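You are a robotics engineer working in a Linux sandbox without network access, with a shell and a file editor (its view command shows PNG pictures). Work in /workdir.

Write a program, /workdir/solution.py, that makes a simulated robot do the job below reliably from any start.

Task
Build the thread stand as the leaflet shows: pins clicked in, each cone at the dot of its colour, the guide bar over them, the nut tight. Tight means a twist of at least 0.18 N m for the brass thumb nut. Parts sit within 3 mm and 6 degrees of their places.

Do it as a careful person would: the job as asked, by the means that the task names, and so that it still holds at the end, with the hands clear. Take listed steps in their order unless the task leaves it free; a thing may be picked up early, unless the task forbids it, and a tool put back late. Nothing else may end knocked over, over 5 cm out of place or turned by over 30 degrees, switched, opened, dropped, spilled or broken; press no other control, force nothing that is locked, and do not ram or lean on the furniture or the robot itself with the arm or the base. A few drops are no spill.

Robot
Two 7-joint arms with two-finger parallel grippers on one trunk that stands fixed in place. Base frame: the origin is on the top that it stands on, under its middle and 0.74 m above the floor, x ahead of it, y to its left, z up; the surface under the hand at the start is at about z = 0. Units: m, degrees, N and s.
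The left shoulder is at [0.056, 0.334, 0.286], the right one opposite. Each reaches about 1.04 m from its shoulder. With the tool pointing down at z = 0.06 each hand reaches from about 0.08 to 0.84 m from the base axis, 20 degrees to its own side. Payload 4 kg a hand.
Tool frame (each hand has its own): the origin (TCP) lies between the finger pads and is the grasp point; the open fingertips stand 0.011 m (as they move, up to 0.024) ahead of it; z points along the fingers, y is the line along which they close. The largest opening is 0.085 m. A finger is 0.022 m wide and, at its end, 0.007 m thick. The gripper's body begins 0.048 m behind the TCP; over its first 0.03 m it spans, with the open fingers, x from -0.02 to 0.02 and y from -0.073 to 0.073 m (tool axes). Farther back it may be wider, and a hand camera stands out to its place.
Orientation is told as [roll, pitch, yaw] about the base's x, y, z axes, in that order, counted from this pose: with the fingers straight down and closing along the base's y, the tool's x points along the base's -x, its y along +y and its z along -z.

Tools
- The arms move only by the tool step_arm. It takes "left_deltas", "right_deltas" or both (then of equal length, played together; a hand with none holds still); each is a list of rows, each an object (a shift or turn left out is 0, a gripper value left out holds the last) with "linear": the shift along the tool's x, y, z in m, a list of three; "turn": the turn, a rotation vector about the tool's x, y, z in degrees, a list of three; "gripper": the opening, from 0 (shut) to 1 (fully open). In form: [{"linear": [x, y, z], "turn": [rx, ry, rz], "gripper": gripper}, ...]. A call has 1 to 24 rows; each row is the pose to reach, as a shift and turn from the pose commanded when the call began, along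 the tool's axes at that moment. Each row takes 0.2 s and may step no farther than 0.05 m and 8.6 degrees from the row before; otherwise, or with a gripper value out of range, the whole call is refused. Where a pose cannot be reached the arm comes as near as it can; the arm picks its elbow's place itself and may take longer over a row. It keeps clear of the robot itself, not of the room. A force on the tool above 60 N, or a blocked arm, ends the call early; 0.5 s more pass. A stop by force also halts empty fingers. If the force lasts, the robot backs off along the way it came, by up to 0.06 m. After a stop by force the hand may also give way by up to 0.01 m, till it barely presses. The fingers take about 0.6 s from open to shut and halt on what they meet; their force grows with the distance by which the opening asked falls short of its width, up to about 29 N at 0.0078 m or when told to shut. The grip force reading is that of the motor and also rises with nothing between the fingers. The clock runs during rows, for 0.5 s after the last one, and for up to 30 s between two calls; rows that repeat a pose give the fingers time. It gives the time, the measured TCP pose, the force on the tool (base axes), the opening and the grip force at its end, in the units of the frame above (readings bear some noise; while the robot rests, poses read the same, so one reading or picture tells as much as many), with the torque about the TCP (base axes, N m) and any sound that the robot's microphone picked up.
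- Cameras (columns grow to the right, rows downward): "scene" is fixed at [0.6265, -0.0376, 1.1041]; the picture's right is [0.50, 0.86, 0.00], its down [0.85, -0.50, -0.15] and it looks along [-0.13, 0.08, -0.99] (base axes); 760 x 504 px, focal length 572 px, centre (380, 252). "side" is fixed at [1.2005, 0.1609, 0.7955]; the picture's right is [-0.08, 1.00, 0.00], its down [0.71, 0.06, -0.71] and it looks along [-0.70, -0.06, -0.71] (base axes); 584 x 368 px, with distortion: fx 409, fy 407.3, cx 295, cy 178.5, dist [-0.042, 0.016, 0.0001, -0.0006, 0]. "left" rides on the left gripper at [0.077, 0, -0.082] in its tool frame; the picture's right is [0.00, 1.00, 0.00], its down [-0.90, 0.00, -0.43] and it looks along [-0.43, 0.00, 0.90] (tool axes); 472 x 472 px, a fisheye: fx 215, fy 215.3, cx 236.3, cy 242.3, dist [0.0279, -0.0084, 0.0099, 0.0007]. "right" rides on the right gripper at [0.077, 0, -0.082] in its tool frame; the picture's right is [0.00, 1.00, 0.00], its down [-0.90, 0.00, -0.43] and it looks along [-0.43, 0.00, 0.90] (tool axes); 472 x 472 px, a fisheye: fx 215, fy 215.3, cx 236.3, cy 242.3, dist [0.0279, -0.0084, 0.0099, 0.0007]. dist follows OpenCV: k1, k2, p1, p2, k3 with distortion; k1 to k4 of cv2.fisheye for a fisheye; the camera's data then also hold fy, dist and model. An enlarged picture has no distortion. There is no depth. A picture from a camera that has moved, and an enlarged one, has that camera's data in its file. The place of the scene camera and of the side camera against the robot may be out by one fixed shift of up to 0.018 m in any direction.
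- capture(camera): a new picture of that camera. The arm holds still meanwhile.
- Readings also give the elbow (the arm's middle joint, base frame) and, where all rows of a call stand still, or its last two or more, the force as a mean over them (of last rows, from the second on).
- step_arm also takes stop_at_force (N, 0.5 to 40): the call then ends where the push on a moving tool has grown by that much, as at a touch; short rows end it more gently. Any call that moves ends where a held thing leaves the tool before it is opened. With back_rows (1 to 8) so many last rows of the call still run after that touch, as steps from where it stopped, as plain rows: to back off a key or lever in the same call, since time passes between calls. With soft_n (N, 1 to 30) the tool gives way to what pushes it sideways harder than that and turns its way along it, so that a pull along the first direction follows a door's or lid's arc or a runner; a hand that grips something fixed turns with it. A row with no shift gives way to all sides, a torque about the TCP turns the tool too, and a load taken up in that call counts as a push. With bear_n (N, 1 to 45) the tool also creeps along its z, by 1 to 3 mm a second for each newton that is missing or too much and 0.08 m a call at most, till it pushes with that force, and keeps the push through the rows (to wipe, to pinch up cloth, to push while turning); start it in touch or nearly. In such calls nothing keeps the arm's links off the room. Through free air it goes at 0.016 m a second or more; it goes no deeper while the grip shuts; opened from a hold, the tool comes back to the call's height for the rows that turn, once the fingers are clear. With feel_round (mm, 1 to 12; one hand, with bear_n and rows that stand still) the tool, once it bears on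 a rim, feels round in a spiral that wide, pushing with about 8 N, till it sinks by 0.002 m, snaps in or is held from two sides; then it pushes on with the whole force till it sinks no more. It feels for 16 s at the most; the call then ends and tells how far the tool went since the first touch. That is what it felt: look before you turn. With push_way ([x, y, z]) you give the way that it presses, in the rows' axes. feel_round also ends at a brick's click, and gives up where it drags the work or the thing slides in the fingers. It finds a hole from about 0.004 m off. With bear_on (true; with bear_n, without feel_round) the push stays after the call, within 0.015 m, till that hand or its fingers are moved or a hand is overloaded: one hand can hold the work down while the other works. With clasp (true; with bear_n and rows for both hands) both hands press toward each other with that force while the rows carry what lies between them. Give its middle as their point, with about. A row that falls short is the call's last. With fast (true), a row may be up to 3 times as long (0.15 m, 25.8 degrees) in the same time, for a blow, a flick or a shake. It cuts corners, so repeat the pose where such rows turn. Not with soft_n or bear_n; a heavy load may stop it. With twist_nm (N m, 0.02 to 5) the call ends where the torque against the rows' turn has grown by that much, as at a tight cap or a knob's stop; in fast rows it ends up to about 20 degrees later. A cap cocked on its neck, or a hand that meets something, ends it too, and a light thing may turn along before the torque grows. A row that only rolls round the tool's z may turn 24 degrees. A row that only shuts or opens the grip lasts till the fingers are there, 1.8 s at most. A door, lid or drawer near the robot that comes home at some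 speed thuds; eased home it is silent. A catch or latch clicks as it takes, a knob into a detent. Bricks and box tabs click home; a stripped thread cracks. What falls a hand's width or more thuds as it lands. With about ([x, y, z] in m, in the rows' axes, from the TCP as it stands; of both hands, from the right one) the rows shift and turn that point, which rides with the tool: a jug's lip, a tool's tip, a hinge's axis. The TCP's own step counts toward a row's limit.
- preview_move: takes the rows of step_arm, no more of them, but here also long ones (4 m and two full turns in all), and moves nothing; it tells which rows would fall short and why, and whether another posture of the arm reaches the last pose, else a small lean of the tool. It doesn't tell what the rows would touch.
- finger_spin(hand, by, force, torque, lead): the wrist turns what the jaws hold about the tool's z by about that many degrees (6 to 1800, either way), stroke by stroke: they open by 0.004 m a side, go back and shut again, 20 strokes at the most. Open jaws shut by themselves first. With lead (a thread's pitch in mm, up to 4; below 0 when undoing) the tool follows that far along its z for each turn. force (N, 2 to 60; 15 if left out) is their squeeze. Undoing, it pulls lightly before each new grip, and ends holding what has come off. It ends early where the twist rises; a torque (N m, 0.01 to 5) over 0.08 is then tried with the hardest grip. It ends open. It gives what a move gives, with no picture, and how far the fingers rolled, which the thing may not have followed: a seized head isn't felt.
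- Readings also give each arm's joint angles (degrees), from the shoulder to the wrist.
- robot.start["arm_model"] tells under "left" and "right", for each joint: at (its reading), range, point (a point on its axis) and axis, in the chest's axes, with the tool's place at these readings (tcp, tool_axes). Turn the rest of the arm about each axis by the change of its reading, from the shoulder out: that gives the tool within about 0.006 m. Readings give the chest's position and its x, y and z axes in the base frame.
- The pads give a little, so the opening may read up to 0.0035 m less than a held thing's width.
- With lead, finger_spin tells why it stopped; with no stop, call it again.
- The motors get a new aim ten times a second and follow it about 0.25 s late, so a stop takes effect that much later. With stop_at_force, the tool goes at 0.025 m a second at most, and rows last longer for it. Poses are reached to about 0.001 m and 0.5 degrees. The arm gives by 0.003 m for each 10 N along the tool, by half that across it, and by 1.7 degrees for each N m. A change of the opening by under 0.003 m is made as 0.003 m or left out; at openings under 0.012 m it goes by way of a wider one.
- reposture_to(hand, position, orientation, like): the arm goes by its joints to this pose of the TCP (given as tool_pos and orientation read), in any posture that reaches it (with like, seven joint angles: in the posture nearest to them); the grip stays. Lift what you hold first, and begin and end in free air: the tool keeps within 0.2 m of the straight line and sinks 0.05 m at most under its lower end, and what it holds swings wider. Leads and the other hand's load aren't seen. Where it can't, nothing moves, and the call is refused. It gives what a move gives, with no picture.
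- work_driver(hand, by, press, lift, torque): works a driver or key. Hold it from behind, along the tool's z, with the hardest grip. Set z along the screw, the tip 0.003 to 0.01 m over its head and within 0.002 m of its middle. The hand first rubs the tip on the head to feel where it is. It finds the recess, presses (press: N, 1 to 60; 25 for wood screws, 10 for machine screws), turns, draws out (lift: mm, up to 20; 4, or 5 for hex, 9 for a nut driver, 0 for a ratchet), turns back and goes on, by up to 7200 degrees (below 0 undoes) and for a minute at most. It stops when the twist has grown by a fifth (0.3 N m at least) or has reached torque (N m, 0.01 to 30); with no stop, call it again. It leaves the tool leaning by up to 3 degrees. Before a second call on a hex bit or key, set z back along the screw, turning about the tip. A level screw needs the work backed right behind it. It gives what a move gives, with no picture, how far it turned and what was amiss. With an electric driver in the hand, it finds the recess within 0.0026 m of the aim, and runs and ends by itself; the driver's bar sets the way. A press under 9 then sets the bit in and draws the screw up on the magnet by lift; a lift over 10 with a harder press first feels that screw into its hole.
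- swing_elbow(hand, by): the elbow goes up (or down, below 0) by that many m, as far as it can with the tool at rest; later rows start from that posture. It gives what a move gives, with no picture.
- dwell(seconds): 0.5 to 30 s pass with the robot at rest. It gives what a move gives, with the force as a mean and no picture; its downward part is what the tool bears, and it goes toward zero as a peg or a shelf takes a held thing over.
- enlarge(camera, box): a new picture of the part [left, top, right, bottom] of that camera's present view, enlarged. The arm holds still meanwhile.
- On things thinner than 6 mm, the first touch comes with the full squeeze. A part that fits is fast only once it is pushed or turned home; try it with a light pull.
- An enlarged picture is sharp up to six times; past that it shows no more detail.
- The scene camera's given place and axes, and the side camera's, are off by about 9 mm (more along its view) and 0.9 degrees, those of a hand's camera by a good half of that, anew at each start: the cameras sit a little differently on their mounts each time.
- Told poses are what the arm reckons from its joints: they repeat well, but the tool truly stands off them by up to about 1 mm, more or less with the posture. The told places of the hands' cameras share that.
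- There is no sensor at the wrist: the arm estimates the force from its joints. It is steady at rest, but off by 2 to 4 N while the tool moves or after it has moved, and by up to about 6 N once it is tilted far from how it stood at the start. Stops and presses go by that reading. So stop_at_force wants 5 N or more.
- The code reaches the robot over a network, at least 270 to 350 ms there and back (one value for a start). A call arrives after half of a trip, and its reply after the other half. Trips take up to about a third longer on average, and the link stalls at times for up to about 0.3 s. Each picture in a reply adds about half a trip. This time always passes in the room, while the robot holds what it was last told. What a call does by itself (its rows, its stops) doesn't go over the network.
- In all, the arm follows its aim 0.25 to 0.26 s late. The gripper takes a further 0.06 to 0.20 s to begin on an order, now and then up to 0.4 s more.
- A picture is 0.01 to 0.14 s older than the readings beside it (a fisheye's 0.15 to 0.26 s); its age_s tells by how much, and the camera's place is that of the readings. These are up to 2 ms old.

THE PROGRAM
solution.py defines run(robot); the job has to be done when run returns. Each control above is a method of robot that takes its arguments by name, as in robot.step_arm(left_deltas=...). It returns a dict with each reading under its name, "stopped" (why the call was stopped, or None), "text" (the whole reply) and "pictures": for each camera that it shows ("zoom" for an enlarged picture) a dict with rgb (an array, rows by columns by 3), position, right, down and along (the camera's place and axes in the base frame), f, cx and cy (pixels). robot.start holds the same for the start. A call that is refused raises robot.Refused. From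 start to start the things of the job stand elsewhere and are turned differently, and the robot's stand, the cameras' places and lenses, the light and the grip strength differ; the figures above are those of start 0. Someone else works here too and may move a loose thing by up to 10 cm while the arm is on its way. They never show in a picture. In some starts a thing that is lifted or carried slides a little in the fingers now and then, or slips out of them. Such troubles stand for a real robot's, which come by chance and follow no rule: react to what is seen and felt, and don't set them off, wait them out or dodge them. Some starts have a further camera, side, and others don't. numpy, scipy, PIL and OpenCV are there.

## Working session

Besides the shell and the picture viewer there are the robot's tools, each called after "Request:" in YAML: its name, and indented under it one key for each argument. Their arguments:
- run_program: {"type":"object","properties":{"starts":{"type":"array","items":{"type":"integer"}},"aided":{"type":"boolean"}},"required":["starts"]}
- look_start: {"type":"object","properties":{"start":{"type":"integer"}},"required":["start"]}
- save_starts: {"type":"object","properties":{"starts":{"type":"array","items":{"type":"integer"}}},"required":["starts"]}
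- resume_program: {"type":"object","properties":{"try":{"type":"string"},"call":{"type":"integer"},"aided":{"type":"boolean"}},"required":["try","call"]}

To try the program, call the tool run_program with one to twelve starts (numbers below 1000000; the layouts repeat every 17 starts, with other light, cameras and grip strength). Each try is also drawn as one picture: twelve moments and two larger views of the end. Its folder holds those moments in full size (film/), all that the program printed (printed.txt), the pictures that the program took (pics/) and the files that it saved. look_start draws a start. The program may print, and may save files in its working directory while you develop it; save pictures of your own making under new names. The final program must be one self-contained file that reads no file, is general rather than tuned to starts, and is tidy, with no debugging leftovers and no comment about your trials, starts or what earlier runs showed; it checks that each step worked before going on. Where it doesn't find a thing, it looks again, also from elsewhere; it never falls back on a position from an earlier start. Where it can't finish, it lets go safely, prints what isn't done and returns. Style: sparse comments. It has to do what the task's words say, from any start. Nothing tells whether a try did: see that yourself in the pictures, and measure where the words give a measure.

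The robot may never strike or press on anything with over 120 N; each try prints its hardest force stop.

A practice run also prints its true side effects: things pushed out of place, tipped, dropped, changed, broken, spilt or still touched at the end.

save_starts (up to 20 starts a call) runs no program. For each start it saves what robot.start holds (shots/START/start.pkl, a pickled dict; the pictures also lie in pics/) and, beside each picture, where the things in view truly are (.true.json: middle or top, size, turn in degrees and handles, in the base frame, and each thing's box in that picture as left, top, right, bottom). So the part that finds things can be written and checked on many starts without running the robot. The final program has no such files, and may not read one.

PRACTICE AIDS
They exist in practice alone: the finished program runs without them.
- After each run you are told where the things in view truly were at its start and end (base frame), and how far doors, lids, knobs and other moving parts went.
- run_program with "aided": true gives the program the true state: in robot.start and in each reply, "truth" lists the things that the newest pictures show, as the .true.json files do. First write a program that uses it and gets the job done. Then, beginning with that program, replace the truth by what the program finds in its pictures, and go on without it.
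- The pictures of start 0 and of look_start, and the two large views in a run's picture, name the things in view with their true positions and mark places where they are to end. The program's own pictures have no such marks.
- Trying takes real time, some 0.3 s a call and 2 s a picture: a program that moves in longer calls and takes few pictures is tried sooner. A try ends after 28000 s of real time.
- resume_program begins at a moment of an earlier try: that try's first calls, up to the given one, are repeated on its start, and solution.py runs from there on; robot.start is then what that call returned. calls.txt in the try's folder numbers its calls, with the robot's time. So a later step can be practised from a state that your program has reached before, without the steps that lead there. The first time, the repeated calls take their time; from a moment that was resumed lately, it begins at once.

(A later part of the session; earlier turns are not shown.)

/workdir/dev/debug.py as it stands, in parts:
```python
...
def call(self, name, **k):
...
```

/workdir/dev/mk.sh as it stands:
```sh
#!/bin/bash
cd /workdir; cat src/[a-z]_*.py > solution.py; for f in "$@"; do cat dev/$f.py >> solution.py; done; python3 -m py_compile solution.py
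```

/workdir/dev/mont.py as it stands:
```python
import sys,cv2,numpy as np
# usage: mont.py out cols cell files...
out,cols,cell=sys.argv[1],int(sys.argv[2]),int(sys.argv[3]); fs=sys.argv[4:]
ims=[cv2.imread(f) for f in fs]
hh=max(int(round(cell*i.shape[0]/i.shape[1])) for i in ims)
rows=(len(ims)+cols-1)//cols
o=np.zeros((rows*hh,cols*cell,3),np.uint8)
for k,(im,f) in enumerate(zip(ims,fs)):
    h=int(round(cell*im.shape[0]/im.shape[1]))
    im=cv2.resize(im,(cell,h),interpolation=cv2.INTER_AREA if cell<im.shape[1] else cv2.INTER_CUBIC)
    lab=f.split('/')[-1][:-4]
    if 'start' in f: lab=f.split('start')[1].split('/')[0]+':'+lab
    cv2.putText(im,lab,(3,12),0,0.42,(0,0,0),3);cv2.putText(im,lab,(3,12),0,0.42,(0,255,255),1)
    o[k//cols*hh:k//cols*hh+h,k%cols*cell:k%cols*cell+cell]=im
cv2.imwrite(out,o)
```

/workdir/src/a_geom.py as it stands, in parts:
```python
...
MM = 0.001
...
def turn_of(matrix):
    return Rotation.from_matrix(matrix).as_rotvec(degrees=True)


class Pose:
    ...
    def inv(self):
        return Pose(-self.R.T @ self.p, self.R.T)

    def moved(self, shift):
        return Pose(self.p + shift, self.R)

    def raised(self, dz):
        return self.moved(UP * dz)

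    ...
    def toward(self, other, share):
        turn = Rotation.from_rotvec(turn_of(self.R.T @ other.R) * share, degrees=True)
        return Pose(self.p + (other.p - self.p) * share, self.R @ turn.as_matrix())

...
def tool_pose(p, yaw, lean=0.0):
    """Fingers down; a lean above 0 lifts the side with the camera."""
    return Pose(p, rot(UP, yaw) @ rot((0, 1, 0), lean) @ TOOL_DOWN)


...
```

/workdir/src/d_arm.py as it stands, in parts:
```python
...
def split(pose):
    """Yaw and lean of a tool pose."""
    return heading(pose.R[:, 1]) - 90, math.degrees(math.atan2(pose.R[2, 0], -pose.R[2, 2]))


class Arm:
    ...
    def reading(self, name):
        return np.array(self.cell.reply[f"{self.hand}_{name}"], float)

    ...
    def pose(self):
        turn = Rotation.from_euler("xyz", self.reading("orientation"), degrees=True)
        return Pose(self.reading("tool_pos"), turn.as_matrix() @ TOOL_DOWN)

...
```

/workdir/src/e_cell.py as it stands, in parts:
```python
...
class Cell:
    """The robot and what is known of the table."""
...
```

View /workdir/runs/010_start0/film.png

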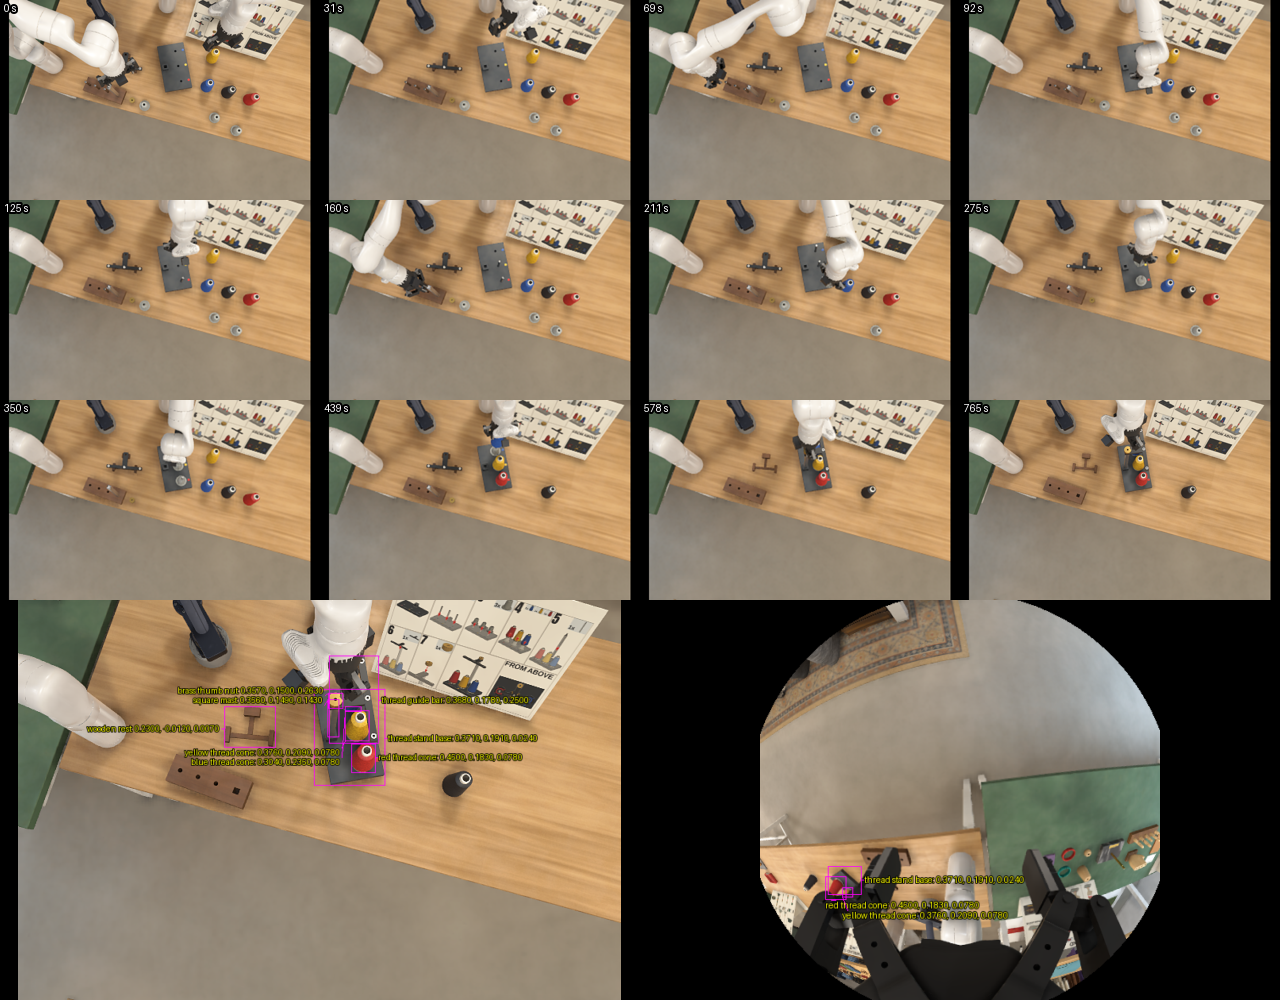

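```bash
cd /workdir && python3 dev/mont.py tmp/m.png 5 330 runs/010_start0/v{096,107,108,112,157,163,170,172,181,182,190,233,242,243,249,254,256,263,264,267,272,276,287,290,299}_*.png; grep -A3 -E 'finger_sp' runs/010_start0/log.txt | grep '^  c' | cut -c1-250; grep -E "^  c 2(6[0-9]|7[0-2]) " runs/010_start0/log.txt | cut -c1-200; tail -4 runs/010_start0/log.txt | cut -c1-200; head -3 runs/010_start0/log.txt | tail -2 | cut -c300-900
```

```text
  c 294 finger_sp l 0 {'by': 1800, 'lead': 1.0, 'torque': 0.25} [0.3584, 0.1486, 0.2823] [0.3, 0.2, 0.2] F [-1.5, -0.6, 1.5] T [0.08, -0.21, 0.04] o 0.0407 0.0 q 9 9 -26 102 5 70 144 ez 0.7 ['fingers rolled: 980.0', 'strokes: 6']
  c 296 finger_sp l 0 {'by': 1800, 'lead': 1.0, 'torque': 0.25} [0.3576, 0.148, 0.2798] [0.3, 0.2, -9.8] F [0.0, -0.8, 0.4] T [0.14, 0.03, 0.0] o 0.0388 0.0 q 4 10 -32 102 6 69 152 ez 0.7 ['fingers rolled: 730.0', 'strokes: 5']
  c 298 finger_sp l 0 {'by': 1800, 'lead': 1.0, 'torque': 0.25} [0.3558, 0.1485, 0.2789] [-0.1, -0.2, 96.4] F [-0.2, 0.0, 0.2] T [0.04, 0.04, 0.02] o 0.0388 0.0 q -11 13 -51 103 11 70 40 ez 0.7 ['fingers rolled: 483.0', 'strokes: 5', 'stopped: the tw
  c 260 step_arm l 4  [0.2234, -0.0073, 0.0765] [-0.2, 0.1, 144.8] F [-0.6, 1.0, -0.4] T [-0.08, -0.07, -0.08] o 0.0239 28.4 q 60 30 -6 118 6 32 -35 ez 0.65 
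  c 261 step_arm l 24  [0.3576, 0.1646, 0.3457] [0.0, -0.1, -116.2] F [-0.2, -0.7, -1.2] T [0.1, -0.09, 0.01] o 0.0239 28.4 q 38 4 10 95 -1 81 -92 ez 0.71 
  c 262 step_arm l 4  [0.3652, 0.1751, 0.3171] [0.0, 0.0, -109.6] F [-1.2, 0.0, -0.7] T [0.09, -0.11, 0.15] o 0.0239 28.9 q 37 5 11 100 -1 76 -96 ez 0.7 
  c 265 step_arm l 1  [0.3667, 0.1757, 0.301] [-0.5, 0.1, -109.6] F [-0.3, 0.3, 0.0] T [0.02, -0.08, 0.09] o 0.0239 28.6 q 37 6 11 101 -1 73 -95 ez 0.7 
  c 266 step_arm l 2  [0.3662, 0.1757, 0.2926] [-0.5, 0.1, -109.6] F [0.9, -0.8, -0.2] T [0.17, 0.17, 0.13] o 0.0239 28.9 q 36 6 11 103 -1 72 -95 ez 0.7 
  c 268 step_arm l 7 {'stop_at_force': 7} [0.3666, 0.1751, 0.2677] [-0.4, -0.1, -109.6] F [0.2, 0.8, 4.7] T [-0.11, 0.2, 0.1] o 0.0239 28.9 q 36 8 11 106 -2 67 -95 ez 0.7 
  c 270 step_arm l 2  [0.3666, 0.1752, 0.2676] [-0.4, -0.2, -109.6] F [0.1, 0.2, 0.1] T [0.04, 0.06, 0.09] o 0.046 0.2 q 36 8 11 106 -2 67 -95 ez 0.7 
  c 271 step_arm l 5  [0.3662, 0.175, 0.3553] [-0.2, 0.1, -109.9] F [0.5, 0.8, 0.3] T [-0.13, 0.26, -0.04] o 0.046 0.0 q 36 4 10 93 -1 83 -96 ez 0.71 
stopped: the twist at the wrist rose to the torque asked for
  c 301 step_arm l 2  [0.3558, 0.1485, 0.2789] [-0.1, -0.2, 96.4] F [-0.1, 0.0, 0.5] T [0.04, 0.05, 0.02] o 0.0502 0.1 q -11 13 -51 103 11 70 40 ez 0.7 
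  c 302 step_arm l 5  [0.3555, 0.149, 0.3692] [-0.2, -0.1, 96.4] F [0.3, 0.2, 0.5] T [0.03, 0.16, -0.12] o 0.0502 0.0 q -13 9 -52 89 7 86 45 ez 0.7 
303 764s after [ -0.25  62.86 255.4 ] 0.155 0.925 0.905
ce', 'right_joint angles', 'right_elbow', "left joints allow a turn about the tool's z of", "right joints allow a turn about the tool's z of", 'chest position', 'chest axes', 'pictures'] [-175. -126. -175.    2. -175. -117. -175.] [175. 126. 175. 145. 175. 117. 175.]
```

View /workdir/tmp/m.png

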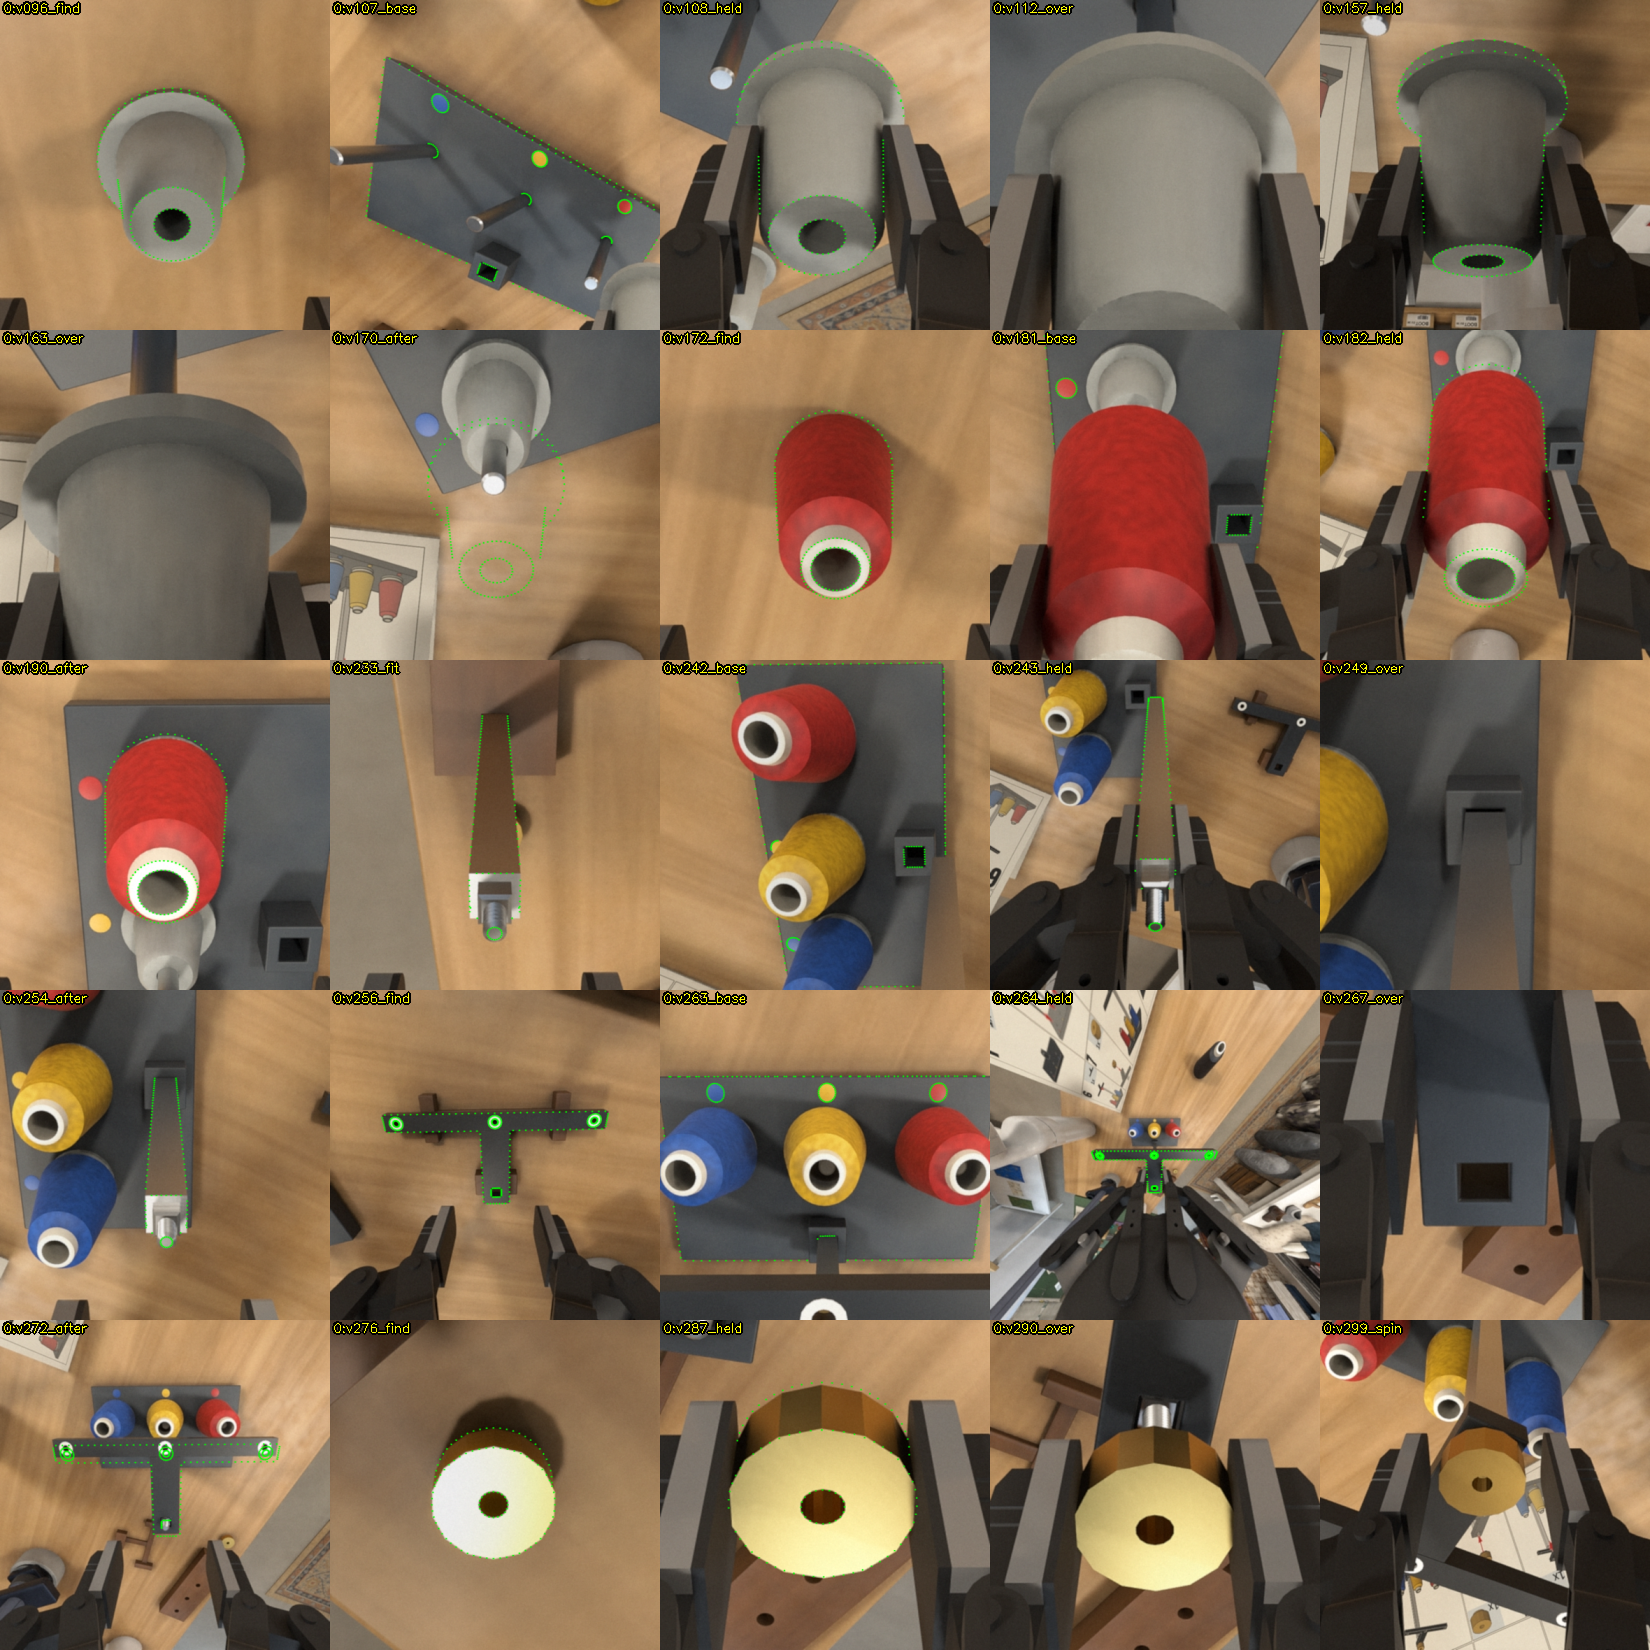

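```bash
cd /workdir && sed -n '292,303p' runs/010_start0/calls.txt; cat > solution.py <<'EOF'
import numpy as np
LOG=open('log.txt','w',buffering=1)
def run(robot):
    def show(tag,r):
        ex=[l for l in r['text'].split('\n') if not l.startswith(('time_s','left_','right_','chest','truth')) and 'joints allow' not in l]
        print(tag,r['left_tool_pos'],r['left_orientation'],'F',r['left_contact_force'],'T',r['left_ft_torque'],r['left_opening'],[e[:120] for e in ex][:5],file=LOG)
    def truth():
        r=robot.capture(camera='scene')
        t=r.get('truth')
        for x in (t.values() if isinstance(t,dict) else t):
            if isinstance(x,dict) and any(k in str(x) for k in('nut','bar','mast','stand base')): print('    ',{k:v for k,v in x.items() if k not in('box','size','handles')},file=LOG)
    print(str(robot.start.get('truth'))[:600],file=LOG)
    truth()
    for tq in (.25,.3,.4,.5,.7,1.0):
        r=robot.finger_spin(hand='left',by=90,lead=1.0,torque=tq); show(f'spin {tq}',r); truth()
        if tq==.3:
            show('shut',robot.step_arm(left_deltas=[dict(gripper=0)]*3))
            for i in range(6):
                show('turn',robot.step_arm(left_deltas=[dict(turn=[0,0,2])]*3))
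            truth()
            show('open',robot.step_arm(left_deltas=[dict(gripper=.5)]*3))
EOF
```

```text
292 578.4 s step_arm
293 579.8 s step_arm
294 643.9 s finger_spin
295 644.3 s enlarge
296 704.6 s finger_spin
297 704.9 s enlarge
298 759.4 s finger_spin
299 759.7 s enlarge
300 760.2 s enlarge
301 762.0 s step_arm
302 763.9 s step_arm
303 764.2 s enlarge
```

Request:
resume_program:
  try: "010_start0"
  call: 298
  aided: true

```text
start 0: the program ran to its end; ended at 866 s after 22 calls; force stops 0; side effects: none; picture: runs/011_start0/film.png
truly, at the start (base frame, m): thread stand base middle [0.371, 0.191, 0.024], turned 160.0 degrees; cone holder middle [0.467, -0.033, 0.025], turned -41.0 degrees; red thread cone middle [0.694, 0.425, 0.053], turned 64.0 degrees; cone holder middle [0.687, 0.234, 0.025], turned 174.0 degrees; yellow thread cone middle [0.424, 0.378, 0.053], turned 50.0 degrees; cone holder middle [0.791, 0.291, 0.025], turned 64.0 degrees; blue thread cone middle [0.536, 0.278, 0.053], turned 39.0 degrees; square mast middle [0.363, -0.12, 0.127], turned 40.0 degrees; thread guide bar middle [0.224, -0.007, 0.019], turned 55.0 degrees; spool pin middle [0.25, -0.215, 0.051], turned 40.0 degrees; spool pin middle [0.286, -0.185, 0.051], turned 40.0 degrees; spool pin middle [0.322, -0.154, 0.051], turned 40.0 degrees; brass thumb nut middle [0.414, -0.073, 0.008], turned -39.0 degrees; pin block middle [0.308, -0.167, 0.013], turned 40.0 degrees; wooden rest middle [0.23, -0.012, 0.007], turned 55.0 degrees; black thread cone middle [0.612, 0.35, 0.053], turned 45.0 degrees
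truly, at the end (base frame, m): thread stand base middle [0.371, 0.191, 0.024], turned 160.0 degrees; cone holder middle [0.377, 0.208, 0.045], turned -100.0 degrees; red thread cone middle [0.45, 0.183, 0.078], turned 164.0 degrees; cone holder middle [0.451, 0.182, 0.045], turned 54.0 degrees; yellow thread cone middle [0.376, 0.209, 0.078], turned 51.0 degrees; cone holder middle [0.305, 0.235, 0.045], turned 151.0 degrees; blue thread cone middle [0.304, 0.235, 0.078], turned 159.0 degrees; square mast middle [0.356, 0.148, 0.143], turned 159.0 degrees; thread guide bar middle [0.368, 0.175, 0.25], turned 156.0 degrees; spool pin middle [0.451, 0.182, 0.054], turned 167.0 degrees; spool pin middle [0.378, 0.209, 0.051], turned 161.0 degrees; spool pin middle [0.304, 0.235, 0.051], turned 166.0 degrees; brass thumb nut middle [0.356, 0.148, 0.262], turned 179.0 degrees; wooden rest middle [0.23, -0.012, 0.007], turned 55.0 degrees; black thread cone middle [0.612, 0.35, 0.053], turned 45.0 degrees; pin block middle [0.308, -0.167, 0.013], turned 40.0 degrees
```

```bash
cd /workdir && cut -c1-330 runs/011_start0/log.txt
```

```text
[{'name': 'thread stand base', 'centre': [0.371, 0.191, 0.024], 'size': [0.236, 0.134, 0.048], 'yaw': 160.0, 'tilt': 0, 'foot_top_z': [0.0, 0.048]}, {'name': 'cone holder', 'centre': [0.377, 0.208, 0.045], 'size': [0.052, 0.052, 0.05], 'yaw': -100.0, 'tilt': 0, 'foot_top_z': [0.02, 0.07]}, {'name': 'red thread cone', 'centre': [
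     {'name': 'thread stand base', 'centre': [0.371, 0.191, 0.024], 'yaw': 160.0, 'tilt': 0, 'foot_top_z': [0.0, 0.048]}
     {'name': 'square mast', 'centre': [0.356, 0.149, 0.143], 'yaw': 161.0, 'tilt': 1, 'foot_top_z': [0.02, 0.265]}
     {'name': 'thread guide bar', 'centre': [0.368, 0.178, 0.25], 'yaw': 158.0, 'tilt': 1, 'foot_top_z': [0.244, 0.255]}
     {'name': 'brass thumb nut', 'centre': [0.357, 0.15, 0.263], 'yaw': -151.0, 'tilt': 1, 'foot_top_z': [0.255, 0.27]}
spin 0.25 [0.3562, 0.1485, 0.2787] [-0.2, -0.1, 77.6] F [0.9, -0.5, -0.3] T [0.08, 0.23, 0.06] 0.0388 ['fingers rolled: 9.0', 'strokes: 2', 'stopped: the twist at the wrist rose to the torque asked for']
     {'name': 'thread stand base', 'centre': [0.371, 0.191, 0.024], 'yaw': 160.0, 'tilt': 0, 'foot_top_z': [0.0, 0.048]}
     {'name': 'square mast', 'centre': [0.356, 0.148, 0.143], 'yaw': 159.0, 'tilt': 0, 'foot_top_z': [0.02, 0.265]}
     {'name': 'thread guide bar', 'centre': [0.368, 0.176, 0.25], 'yaw': 157.0, 'tilt': 0, 'foot_top_z': [0.245, 0.255]}
     {'name': 'brass thumb nut', 'centre': [0.357, 0.149, 0.263], 'yaw': -170.0, 'tilt': 0, 'foot_top_z': [0.255, 0.27]}
spin 0.3 [0.356, 0.1485, 0.2786] [-0.1, -0.2, 75.1] F [0.8, 1.5, 0.4] T [-0.22, 0.15, 0.0] 0.0391 ['fingers rolled: 2.0', 'strokes: 2', 'stopped: the twist at the wrist rose to the torque asked for']
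     {'name': 'thread stand base', 'centre': [0.371, 0.191, 0.024], 'yaw': 160.0, 'tilt': 0, 'foot_top_z': [0.0, 0.048]}
     {'name': 'square mast', 'centre': [0.356, 0.148, 0.143], 'yaw': 159.0, 'tilt': 0, 'foot_top_z': [0.02, 0.265]}
     {'name': 'thread guide bar', 'centre': [0.368, 0.176, 0.25], 'yaw': 157.0, 'tilt': 0, 'foot_top_z': [0.245, 0.255]}
     {'name': 'brass thumb nut', 'centre': [0.356, 0.148, 0.262], 'yaw': -170.0, 'tilt': 0, 'foot_top_z': [0.255, 0.27]}
shut [0.356, 0.1485, 0.2787] [-0.1, -0.2, 75.2] F [1.0, 1.6, 0.2] T [-0.22, 0.18, 0.01] 0.0258 []
turn [0.356, 0.1484, 0.2787] [-0.1, -0.2, 73.9] F [0.6, 0.7, -0.4] T [-0.22, 0.15, 0.38] 0.0258 []
turn [0.356, 0.1484, 0.2786] [-0.1, -0.2, 72.1] F [1.9, 0.5, -0.4] T [-0.15, 0.28, 0.45] 0.0262 []
turn [0.3561, 0.1487, 0.2786] [-0.2, -0.2, 70.0] F [1.1, 0.5, -1.2] T [-0.13, 0.14, 0.44] 0.0262 []
turn [0.3561, 0.1488, 0.2786] [-0.2, -0.2, 68.1] F [1.7, 0.3, -0.7] T [-0.05, 0.16, 0.39] 0.027 []
turn [0.3562, 0.1488, 0.2786] [-0.2, -0.2, 65.8] F [0.4, 0.6, -0.3] T [-0.1, 0.02, 0.39] 0.0274 []
turn [0.3562, 0.1488, 0.2786] [-0.2, -0.2, 63.9] F [0.7, 0.1, -0.2] T [-0.03, 0.08, 0.37] 0.0274 []
     {'name': 'thread stand base', 'centre': [0.371, 0.191, 0.024], 'yaw': 160.0, 'tilt': 0, 'foot_top_z': [0.0, 0.048]}
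     {'name': 'square mast', 'centre': [0.356, 0.147, 0.143], 'yaw': 158.0, 'tilt': 0, 'foot_top_z': [0.02, 0.265]}
     {'name': 'thread guide bar', 'centre': [0.368, 0.175, 0.25], 'yaw': 155.0, 'tilt': 0, 'foot_top_z': [0.245, 0.255]}
     {'name': 'brass thumb nut', 'centre': [0.356, 0.148, 0.262], 'yaw': -174.0, 'tilt': 0, 'foot_top_z': [0.255, 0.27]}
open [0.3562, 0.1488, 0.2785] [-0.2, -0.2, 63.3] F [0.2, 0.6, -0.6] T [-0.07, 0.08, 0.02] 0.0422 []
spin 0.4 [0.3564, 0.1492, 0.279] [-0.3, -0.4, 21.2] F [-0.5, 0.1, -0.8] T [0.0, 0.01, 0.0] 0.041 ['fingers rolled: 39.0', 'strokes: 2', 'stopped: the twist at the wrist rose to the torque asked for']
     {'name': 'thread stand base', 'centre': [0.371, 0.191, 0.024], 'yaw': 160.0, 'tilt': 0, 'foot_top_z': [0.0, 0.048]}
     {'name': 'square mast', 'centre': [0.356, 0.148, 0.143], 'yaw': 160.0, 'tilt': 0, 'foot_top_z': [0.02, 0.265]}
     {'name': 'thread guide bar', 'centre': [0.368, 0.176, 0.25], 'yaw': 157.0, 'tilt': 0, 'foot_top_z': [0.245, 0.255]}
     {'name': 'brass thumb nut', 'centre': [0.357, 0.148, 0.263], 'yaw': -179.0, 'tilt': 0, 'foot_top_z': [0.255, 0.27]}
spin 0.5 [0.3563, 0.1482, 0.2789] [-0.1, -0.5, -25.0] F [0.8, 0.0, -0.1] T [-0.02, 0.17, 0.03] 0.0391 ['fingers rolled: 43.0', 'strokes: 2', 'stopped: the twist at the wrist rose to the torque asked for']
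     {'name': 'thread stand base', 'centre': [0.371, 0.191, 0.024], 'yaw': 160.0, 'tilt': 0, 'foot_top_z': [0.0, 0.048]}
     {'name': 'square mast', 'centre': [0.356, 0.148, 0.143], 'yaw': 159.0, 'tilt': 0, 'foot_top_z': [0.02, 0.265]}
     {'name': 'thread guide bar', 'centre': [0.368, 0.176, 0.25], 'yaw': 156.0, 'tilt': 0, 'foot_top_z': [0.245, 0.255]}
     {'name': 'brass thumb nut', 'centre': [0.356, 0.148, 0.262], 'yaw': 180.0, 'tilt': 0, 'foot_top_z': [0.255, 0.27]}
spin 0.7 [0.356, 0.1478, 0.2792] [0.1, -0.8, -54.2] F [0.0, 1.0, 0.0] T [-0.09, 0.06, -0.02] 0.0395 ['fingers rolled: 90.0', 'strokes: 2']
     {'name': 'thread stand base', 'centre': [0.371, 0.191, 0.024], 'yaw': 160.0, 'tilt': 0, 'foot_top_z': [0.0, 0.048]}
     {'name': 'square mast', 'centre': [0.356, 0.148, 0.143], 'yaw': 159.0, 'tilt': 0, 'foot_top_z': [0.02, 0.265]}
     {'name': 'thread guide bar', 'centre': [0.368, 0.176, 0.25], 'yaw': 156.0, 'tilt': 0, 'foot_top_z': [0.245, 0.255]}
     {'name': 'brass thumb nut', 'centre': [0.356, 0.148, 0.262], 'yaw': 179.0, 'tilt': 0, 'foot_top_z': [0.255, 0.27]}
spin 1.0 [0.3559, 0.1475, 0.2796] [-0.5, -0.6, -23.9] F [0.3, 0.5, -1.3] T [0.01, 0.09, 0.1] 0.041 ['fingers rolled: 90.0', 'strokes: 2']
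     {'name': 'thread stand base', 'centre': [0.371, 0.191, 0.024], 'yaw': 160.0, 'tilt': 0, 'foot_top_z': [0.0, 0.048]}
     {'name': 'square mast', 'centre': [0.356, 0.148, 0.143], 'yaw': 159.0, 'tilt': 0, 'foot_top_z': [0.02, 0.265]}
     {'name': 'thread guide bar', 'centre': [0.368, 0.175, 0.25], 'yaw': 156.0, 'tilt': 0, 'foot_top_z': [0.245, 0.255]}
     {'name': 'brass thumb nut', 'centre': [0.356, 0.148, 0.262], 'yaw': 179.0, 'tilt': 0, 'foot_top_z': [0.255, 0.27]}
```

```bash
cd /workdir && cat > dev/x3.py <<'EOF'
def run(robot):
    c=Cell(robot); L,R=c.arms
    out=open('out.txt','w',buffering=1)
    C=[L.pose]
    def go(goal,n=1,rest=0,tag=None,**k):
        d=C[0].inv()*goal; rows=[Pose([0,0,0]).toward(d,min(1,i/n)) for i in range(1,n+rest+1)]
        c.call('step_arm',left_deltas=[dict(linear=r.p.tolist(),turn=turn_of(r.R).tolist()) for r in rows],**k); C[0]=goal
        if tag: print(tag,(L.pose.p-goal.p)/MM,turn_of(L.pose.R@goal.R.T),L.reading('contact_force'),file=out)
    P=tool_pose([.42,.2,.33],0)
    go(P,6,0,'start')
    for i in range(3): c.call('dwell',seconds=1); print('dwell',(L.pose.p-P.p)/MM,file=out)
    for i in range(8): go(C[0].raised(-.002),1,0,'down2')
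    for i in range(4): go(C[0].raised(-.008),4,0,'down8')
    for i in range(4): go(C[0].raised(-.008),4,0,'down8 sf',stop_at_force=8)
    for i in range(4):
        go(C[0].raised(.006),1,0,'up6'); go(C[0].raised(-.006),3,0,'down6')
    for d in (.5,.5,.5,.5,-.5,-.5,-.5,-.5): go(C[0].moved([d*MM,0,0]),1,0,f'x{d}')
    for d in (.5,.5,.5,.5,-.5,-.5,-.5,-.5): go(C[0].moved([0,d*MM,0]),1,0,f'y{d}')
    for i in range(4):
        go(C[0].raised(.006),1,8,'up6 rest'); go(C[0].raised(-.006),3,8,'down6 rest')
EOF
dev/mk.sh debug x3
```

```text
(no output)
```

Request:
run_program:
  starts: [0]

```text
start 0: the program ran to its end; ended at 78 s after 52 calls; force stops 0; side effects: none; picture: runs/012_start0/film.png
truly, at the start (base frame, m): thread stand base middle [0.371, 0.191, 0.024], turned 160.0 degrees; cone holder middle [0.467, -0.033, 0.025], turned -41.0 degrees; red thread cone middle [0.694, 0.425, 0.053], turned 64.0 degrees; cone holder middle [0.687, 0.234, 0.025], turned 174.0 degrees; yellow thread cone middle [0.424, 0.378, 0.053], turned 50.0 degrees; cone holder middle [0.791, 0.291, 0.025], turned 64.0 degrees; blue thread cone middle [0.536, 0.278, 0.053], turned 39.0 degrees; square mast middle [0.363, -0.12, 0.127], turned 40.0 degrees; thread guide bar middle [0.224, -0.007, 0.019], turned 55.0 degrees; spool pin middle [0.25, -0.215, 0.051], turned 40.0 degrees; spool pin middle [0.286, -0.185, 0.051], turned 40.0 degrees; spool pin middle [0.322, -0.154, 0.051], turned 40.0 degrees; brass thumb nut middle [0.414, -0.073, 0.008], turned -39.0 degrees; pin block middle [0.308, -0.167, 0.013], turned 40.0 degrees; wooden rest middle [0.23, -0.012, 0.007], turned 55.0 degrees; black thread cone middle [0.612, 0.35, 0.053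], turned 45.0 degrees
truly, at the end (base frame, m): thread stand base middle [0.371, 0.191, 0.024], turned 160.0 degrees; cone holder middle [0.467, -0.033, 0.025], turned -41.0 degrees; red thread cone middle [0.694, 0.425, 0.053], turned 64.0 degrees; cone holder middle [0.687, 0.234, 0.025], turned 174.0 degrees; yellow thread cone middle [0.424, 0.378, 0.053], turned 50.0 degrees; cone holder middle [0.791, 0.291, 0.025], turned 64.0 degrees; blue thread cone middle [0.536, 0.278, 0.053], turned 39.0 degrees; square mast middle [0.363, -0.12, 0.127], turned 40.0 degrees; thread guide bar middle [0.224, -0.007, 0.019], turned 55.0 degrees; spool pin middle [0.25, -0.215, 0.051], turned 40.0 degrees; spool pin middle [0.286, -0.185, 0.051], turned 40.0 degrees; spool pin middle [0.322, -0.154, 0.051], turned 40.0 degrees; brass thumb nut middle [0.414, -0.073, 0.008], turned -39.0 degrees; pin block middle [0.308, -0.167, 0.013], turned 40.0 degrees; black thread cone middle [0.612, 0.35, 0.053], turned 45.0 degrees; wooden rest middle [0.23, -0.012, 0.007], turned 55.0 degrees
```

```bash
cd /workdir && cat runs/012_start0/out.txt
```

```text
start [ 0.  -0.1 -0.5] [ 0.1 -0.1  0. ] [ 1.5  0.6 -0.5]
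dwell [ 0.1  0.2 -0.3]
dwell [ 0.1  0.2 -0.3]
dwell [ 0.1  0.2 -0.3]
down2 [ 0.2  0.4 -0.2] [ 0.  -0.1  0. ] [ 2.3  0.1 -0.8]
down2 [0.2 0.4 0.1] [ 0.  -0.1  0. ] [ 1.3  0.1 -0.6]
down2 [0.  0.3 0.2] [ 0.  -0.1  0. ] [ 1.5  0.1 -0.4]
down2 [0.2 0.3 0. ] [ 0.  -0.1  0. ] [0.9 1.1 0. ]
down2 [ 0.1  0.4 -0.1] [ 0.  -0.1  0. ] [1.3 0.2 0.7]
down2 [-0.1  0.4 -0.2] [0. 0. 0.] [1.4 0.8 0.2]
down2 [ 0.   0.3 -0.2] [ 0.  -0.1  0. ] [1.2 1.6 0.2]
down2 [-0.1  0.1 -0.1] [ 0.  -0.1  0. ] [0.9 1.3 0.2]
down8 [ 0.2  0.2 -0.3] [0. 0. 0.] [-0.1  2.5  0.3]
down8 [0.6 0.1 0.3] [ 0.  -0.1  0. ] [ 0.4  3.1 -0.7]
down8 [ 0.3 -0.1 -0.4] [ 0.  -0.1  0. ] [-0.9  1.7 -0.3]
down8 [ 0.  -0.3  0. ] [ 0.  -0.1  0. ] [ 1.  -0.1 -1.6]
down8 sf [ 0.4 -0.1  0.1] [ 0.  -0.1  0. ] [ 0.2  1.  -0.4]
down8 sf [ 0.2 -0.3 -0.4] [0. 0. 0.] [-0.5  1.5 -1.4]
down8 sf [ 0.3 -0.4 -0.3] [ 0.  -0.1  0. ] [-0.4  1.8 -0.3]
down8 sf [-0.5  0.1 -0.2] [ 0.  -0.1  0. ] [ 0.1  0.5 -1.4]
up6 [ 0.1 -0.4 -0.2] [ 0.  -0.1  0. ] [ 0.2  1.3 -1.6]
down6 [-0.1 -0.1 -0.1] [ 0.  -0.1  0. ] [-0.1 -0.3  0.3]
up6 [ 0.  -0.1  0.1] [ 0.  -0.1  0.1] [-0.8  0.6  0.1]
down6 [-0.1 -0.3 -0.3] [ 0.  -0.1  0. ] [-0.7  1.8  0.7]
up6 [-0.1 -0.3  0. ] [ 0.  -0.1  0.1] [ 0.   1.8 -1. ]
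down6 [-0.1 -0.6 -0.1] [ 0.  -0.1  0. ] [0.7 1.4 0.5]
up6 [0.  0.5 0. ] [ 0.  -0.1  0.1] [-0.8 -0.8 -0.3]
down6 [ 0.  -0.1 -0.2] [ 0.  -0.1  0. ] [ 0.   0.7 -0.2]
x0.5 [-0.4 -0.1  0. ] [ 0.  -0.1  0. ] [ 0.1  0.9 -0.2]
x0.5 [0.5 0.  0. ] [ 0.  -0.1  0. ] [-0.3  0.3 -0.9]
x0.5 [-0.1  0.   0. ] [ 0.  -0.1  0. ] [-0.2  0.3 -1.1]
x0.5 [ 0.1 -0.3  0. ] [0. 0. 0.] [-0.5  0.8 -0.3]
x-0.5 [ 0.5 -0.2  0.2] [ 0.  -0.1  0. ] [-0.5  0.5  0. ]
x-0.5 [ 0.1  0.1 -0.1] [ 0.  -0.1  0. ] [-0.7  0.  -0.5]
x-0.5 [ 0.3 -0.7 -0.1] [ 0.  -0.1  0. ] [-0.8 -0.1 -0.2]
x-0.5 [-0.4  0.  -0.1] [ 0.  -0.1  0. ] [-0.3  0.6  0.5]
y0.5 [-0.4 -0.5 -0.1] [ 0.  -0.1  0. ] [-0.6  0.9  0.6]
y0.5 [ 0.3 -0.3 -0.1] [ 0.  -0.1  0. ] [-0.8  0.9  0.6]
y0.5 [ 0.2 -0.9 -0.1] [ 0.  -0.1  0. ] [-0.6  0.9  0.6]
y0.5 [-0.2  0.3  0. ] [ 0.  -0.1  0. ] [-0.8  0.8  1.1]
y-0.5 [ 0.1 -0.9  0. ] [ 0.  -0.1  0. ] [-0.5  1.4 -0.5]
y-0.5 [0.2 0.3 0. ] [ 0.  -0.1  0. ] [-0.3  1.4  0.1]
y-0.5 [0.5 0.  0. ] [ 0.  -0.1  0. ] [-0.6  1.1  0.3]
y-0.5 [-0.2 -0.7 -0.1] [ 0.  -0.1  0. ] [-0.2  1.2 -0.1]
up6 rest [-0.4 -0.5 -0.2] [ 0.  -0.1  0. ] [-0.4  0.8 -0.8]
down6 rest [-0.2  0.   0.3] [ 0.  -0.1  0. ] [0.3 0.4 0.2]
up6 rest [-0.4 -0.3  0.1] [ 0.  -0.1  0. ] [-0.5  0.5 -0.8]
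down6 rest [-0.1 -0.4  0.1] [ 0.  -0.1  0. ] [-0.1  0.3 -1.4]
up6 rest [-0.4 -0.4 -0.5] [ 0.  -0.1  0. ] [ 0.3  0.1 -1.7]
down6 rest [0.1 0.3 0.1] [ 0.  -0.1  0. ] [-0.2  0.6 -1.1]
up6 rest [-0.2  0.2 -0.6] [ 0.  -0.1  0. ] [ 1.   0.8 -0.4]
down6 rest [0.  0.1 0.1] [ 0.  -0.1  0. ] [0.6 0.5 0.1]
```

```bash
cd /workdir && ls src dev && python3 - <<'EOF'
import cv2,numpy as np
def crop(n,box):
    im=cv2.imread(f'runs/010_start0/{n}.png'); h,w=im.shape[:2]
    x0,y0,x1,y1=[int(v*w) for v in box]; return cv2.resize(im[y0:y1,x0:x1],(400,400),interpolation=cv2.INTER_CUBIC)
ims=[crop('v233_fit',(.36,.6,.64,.88)),crop('v254_after',(.37,.56,.65,.84)),crop('v243_held',(.36,.57,.64,.85)),crop('v290_over',(.35,.12,.65,.42))]
cv2.imwrite('tmp/m.png',np.hstack(ims))
EOF
```

```text
dev:
core0.py
core1.py
debug.py
mk.sh
mont.py
off.py
vis0.py
x1.py
x2.py
x3.py

src:
a_geom.py
b_parts.py
c_vision.py
d_arm.py
e_cell.py
```

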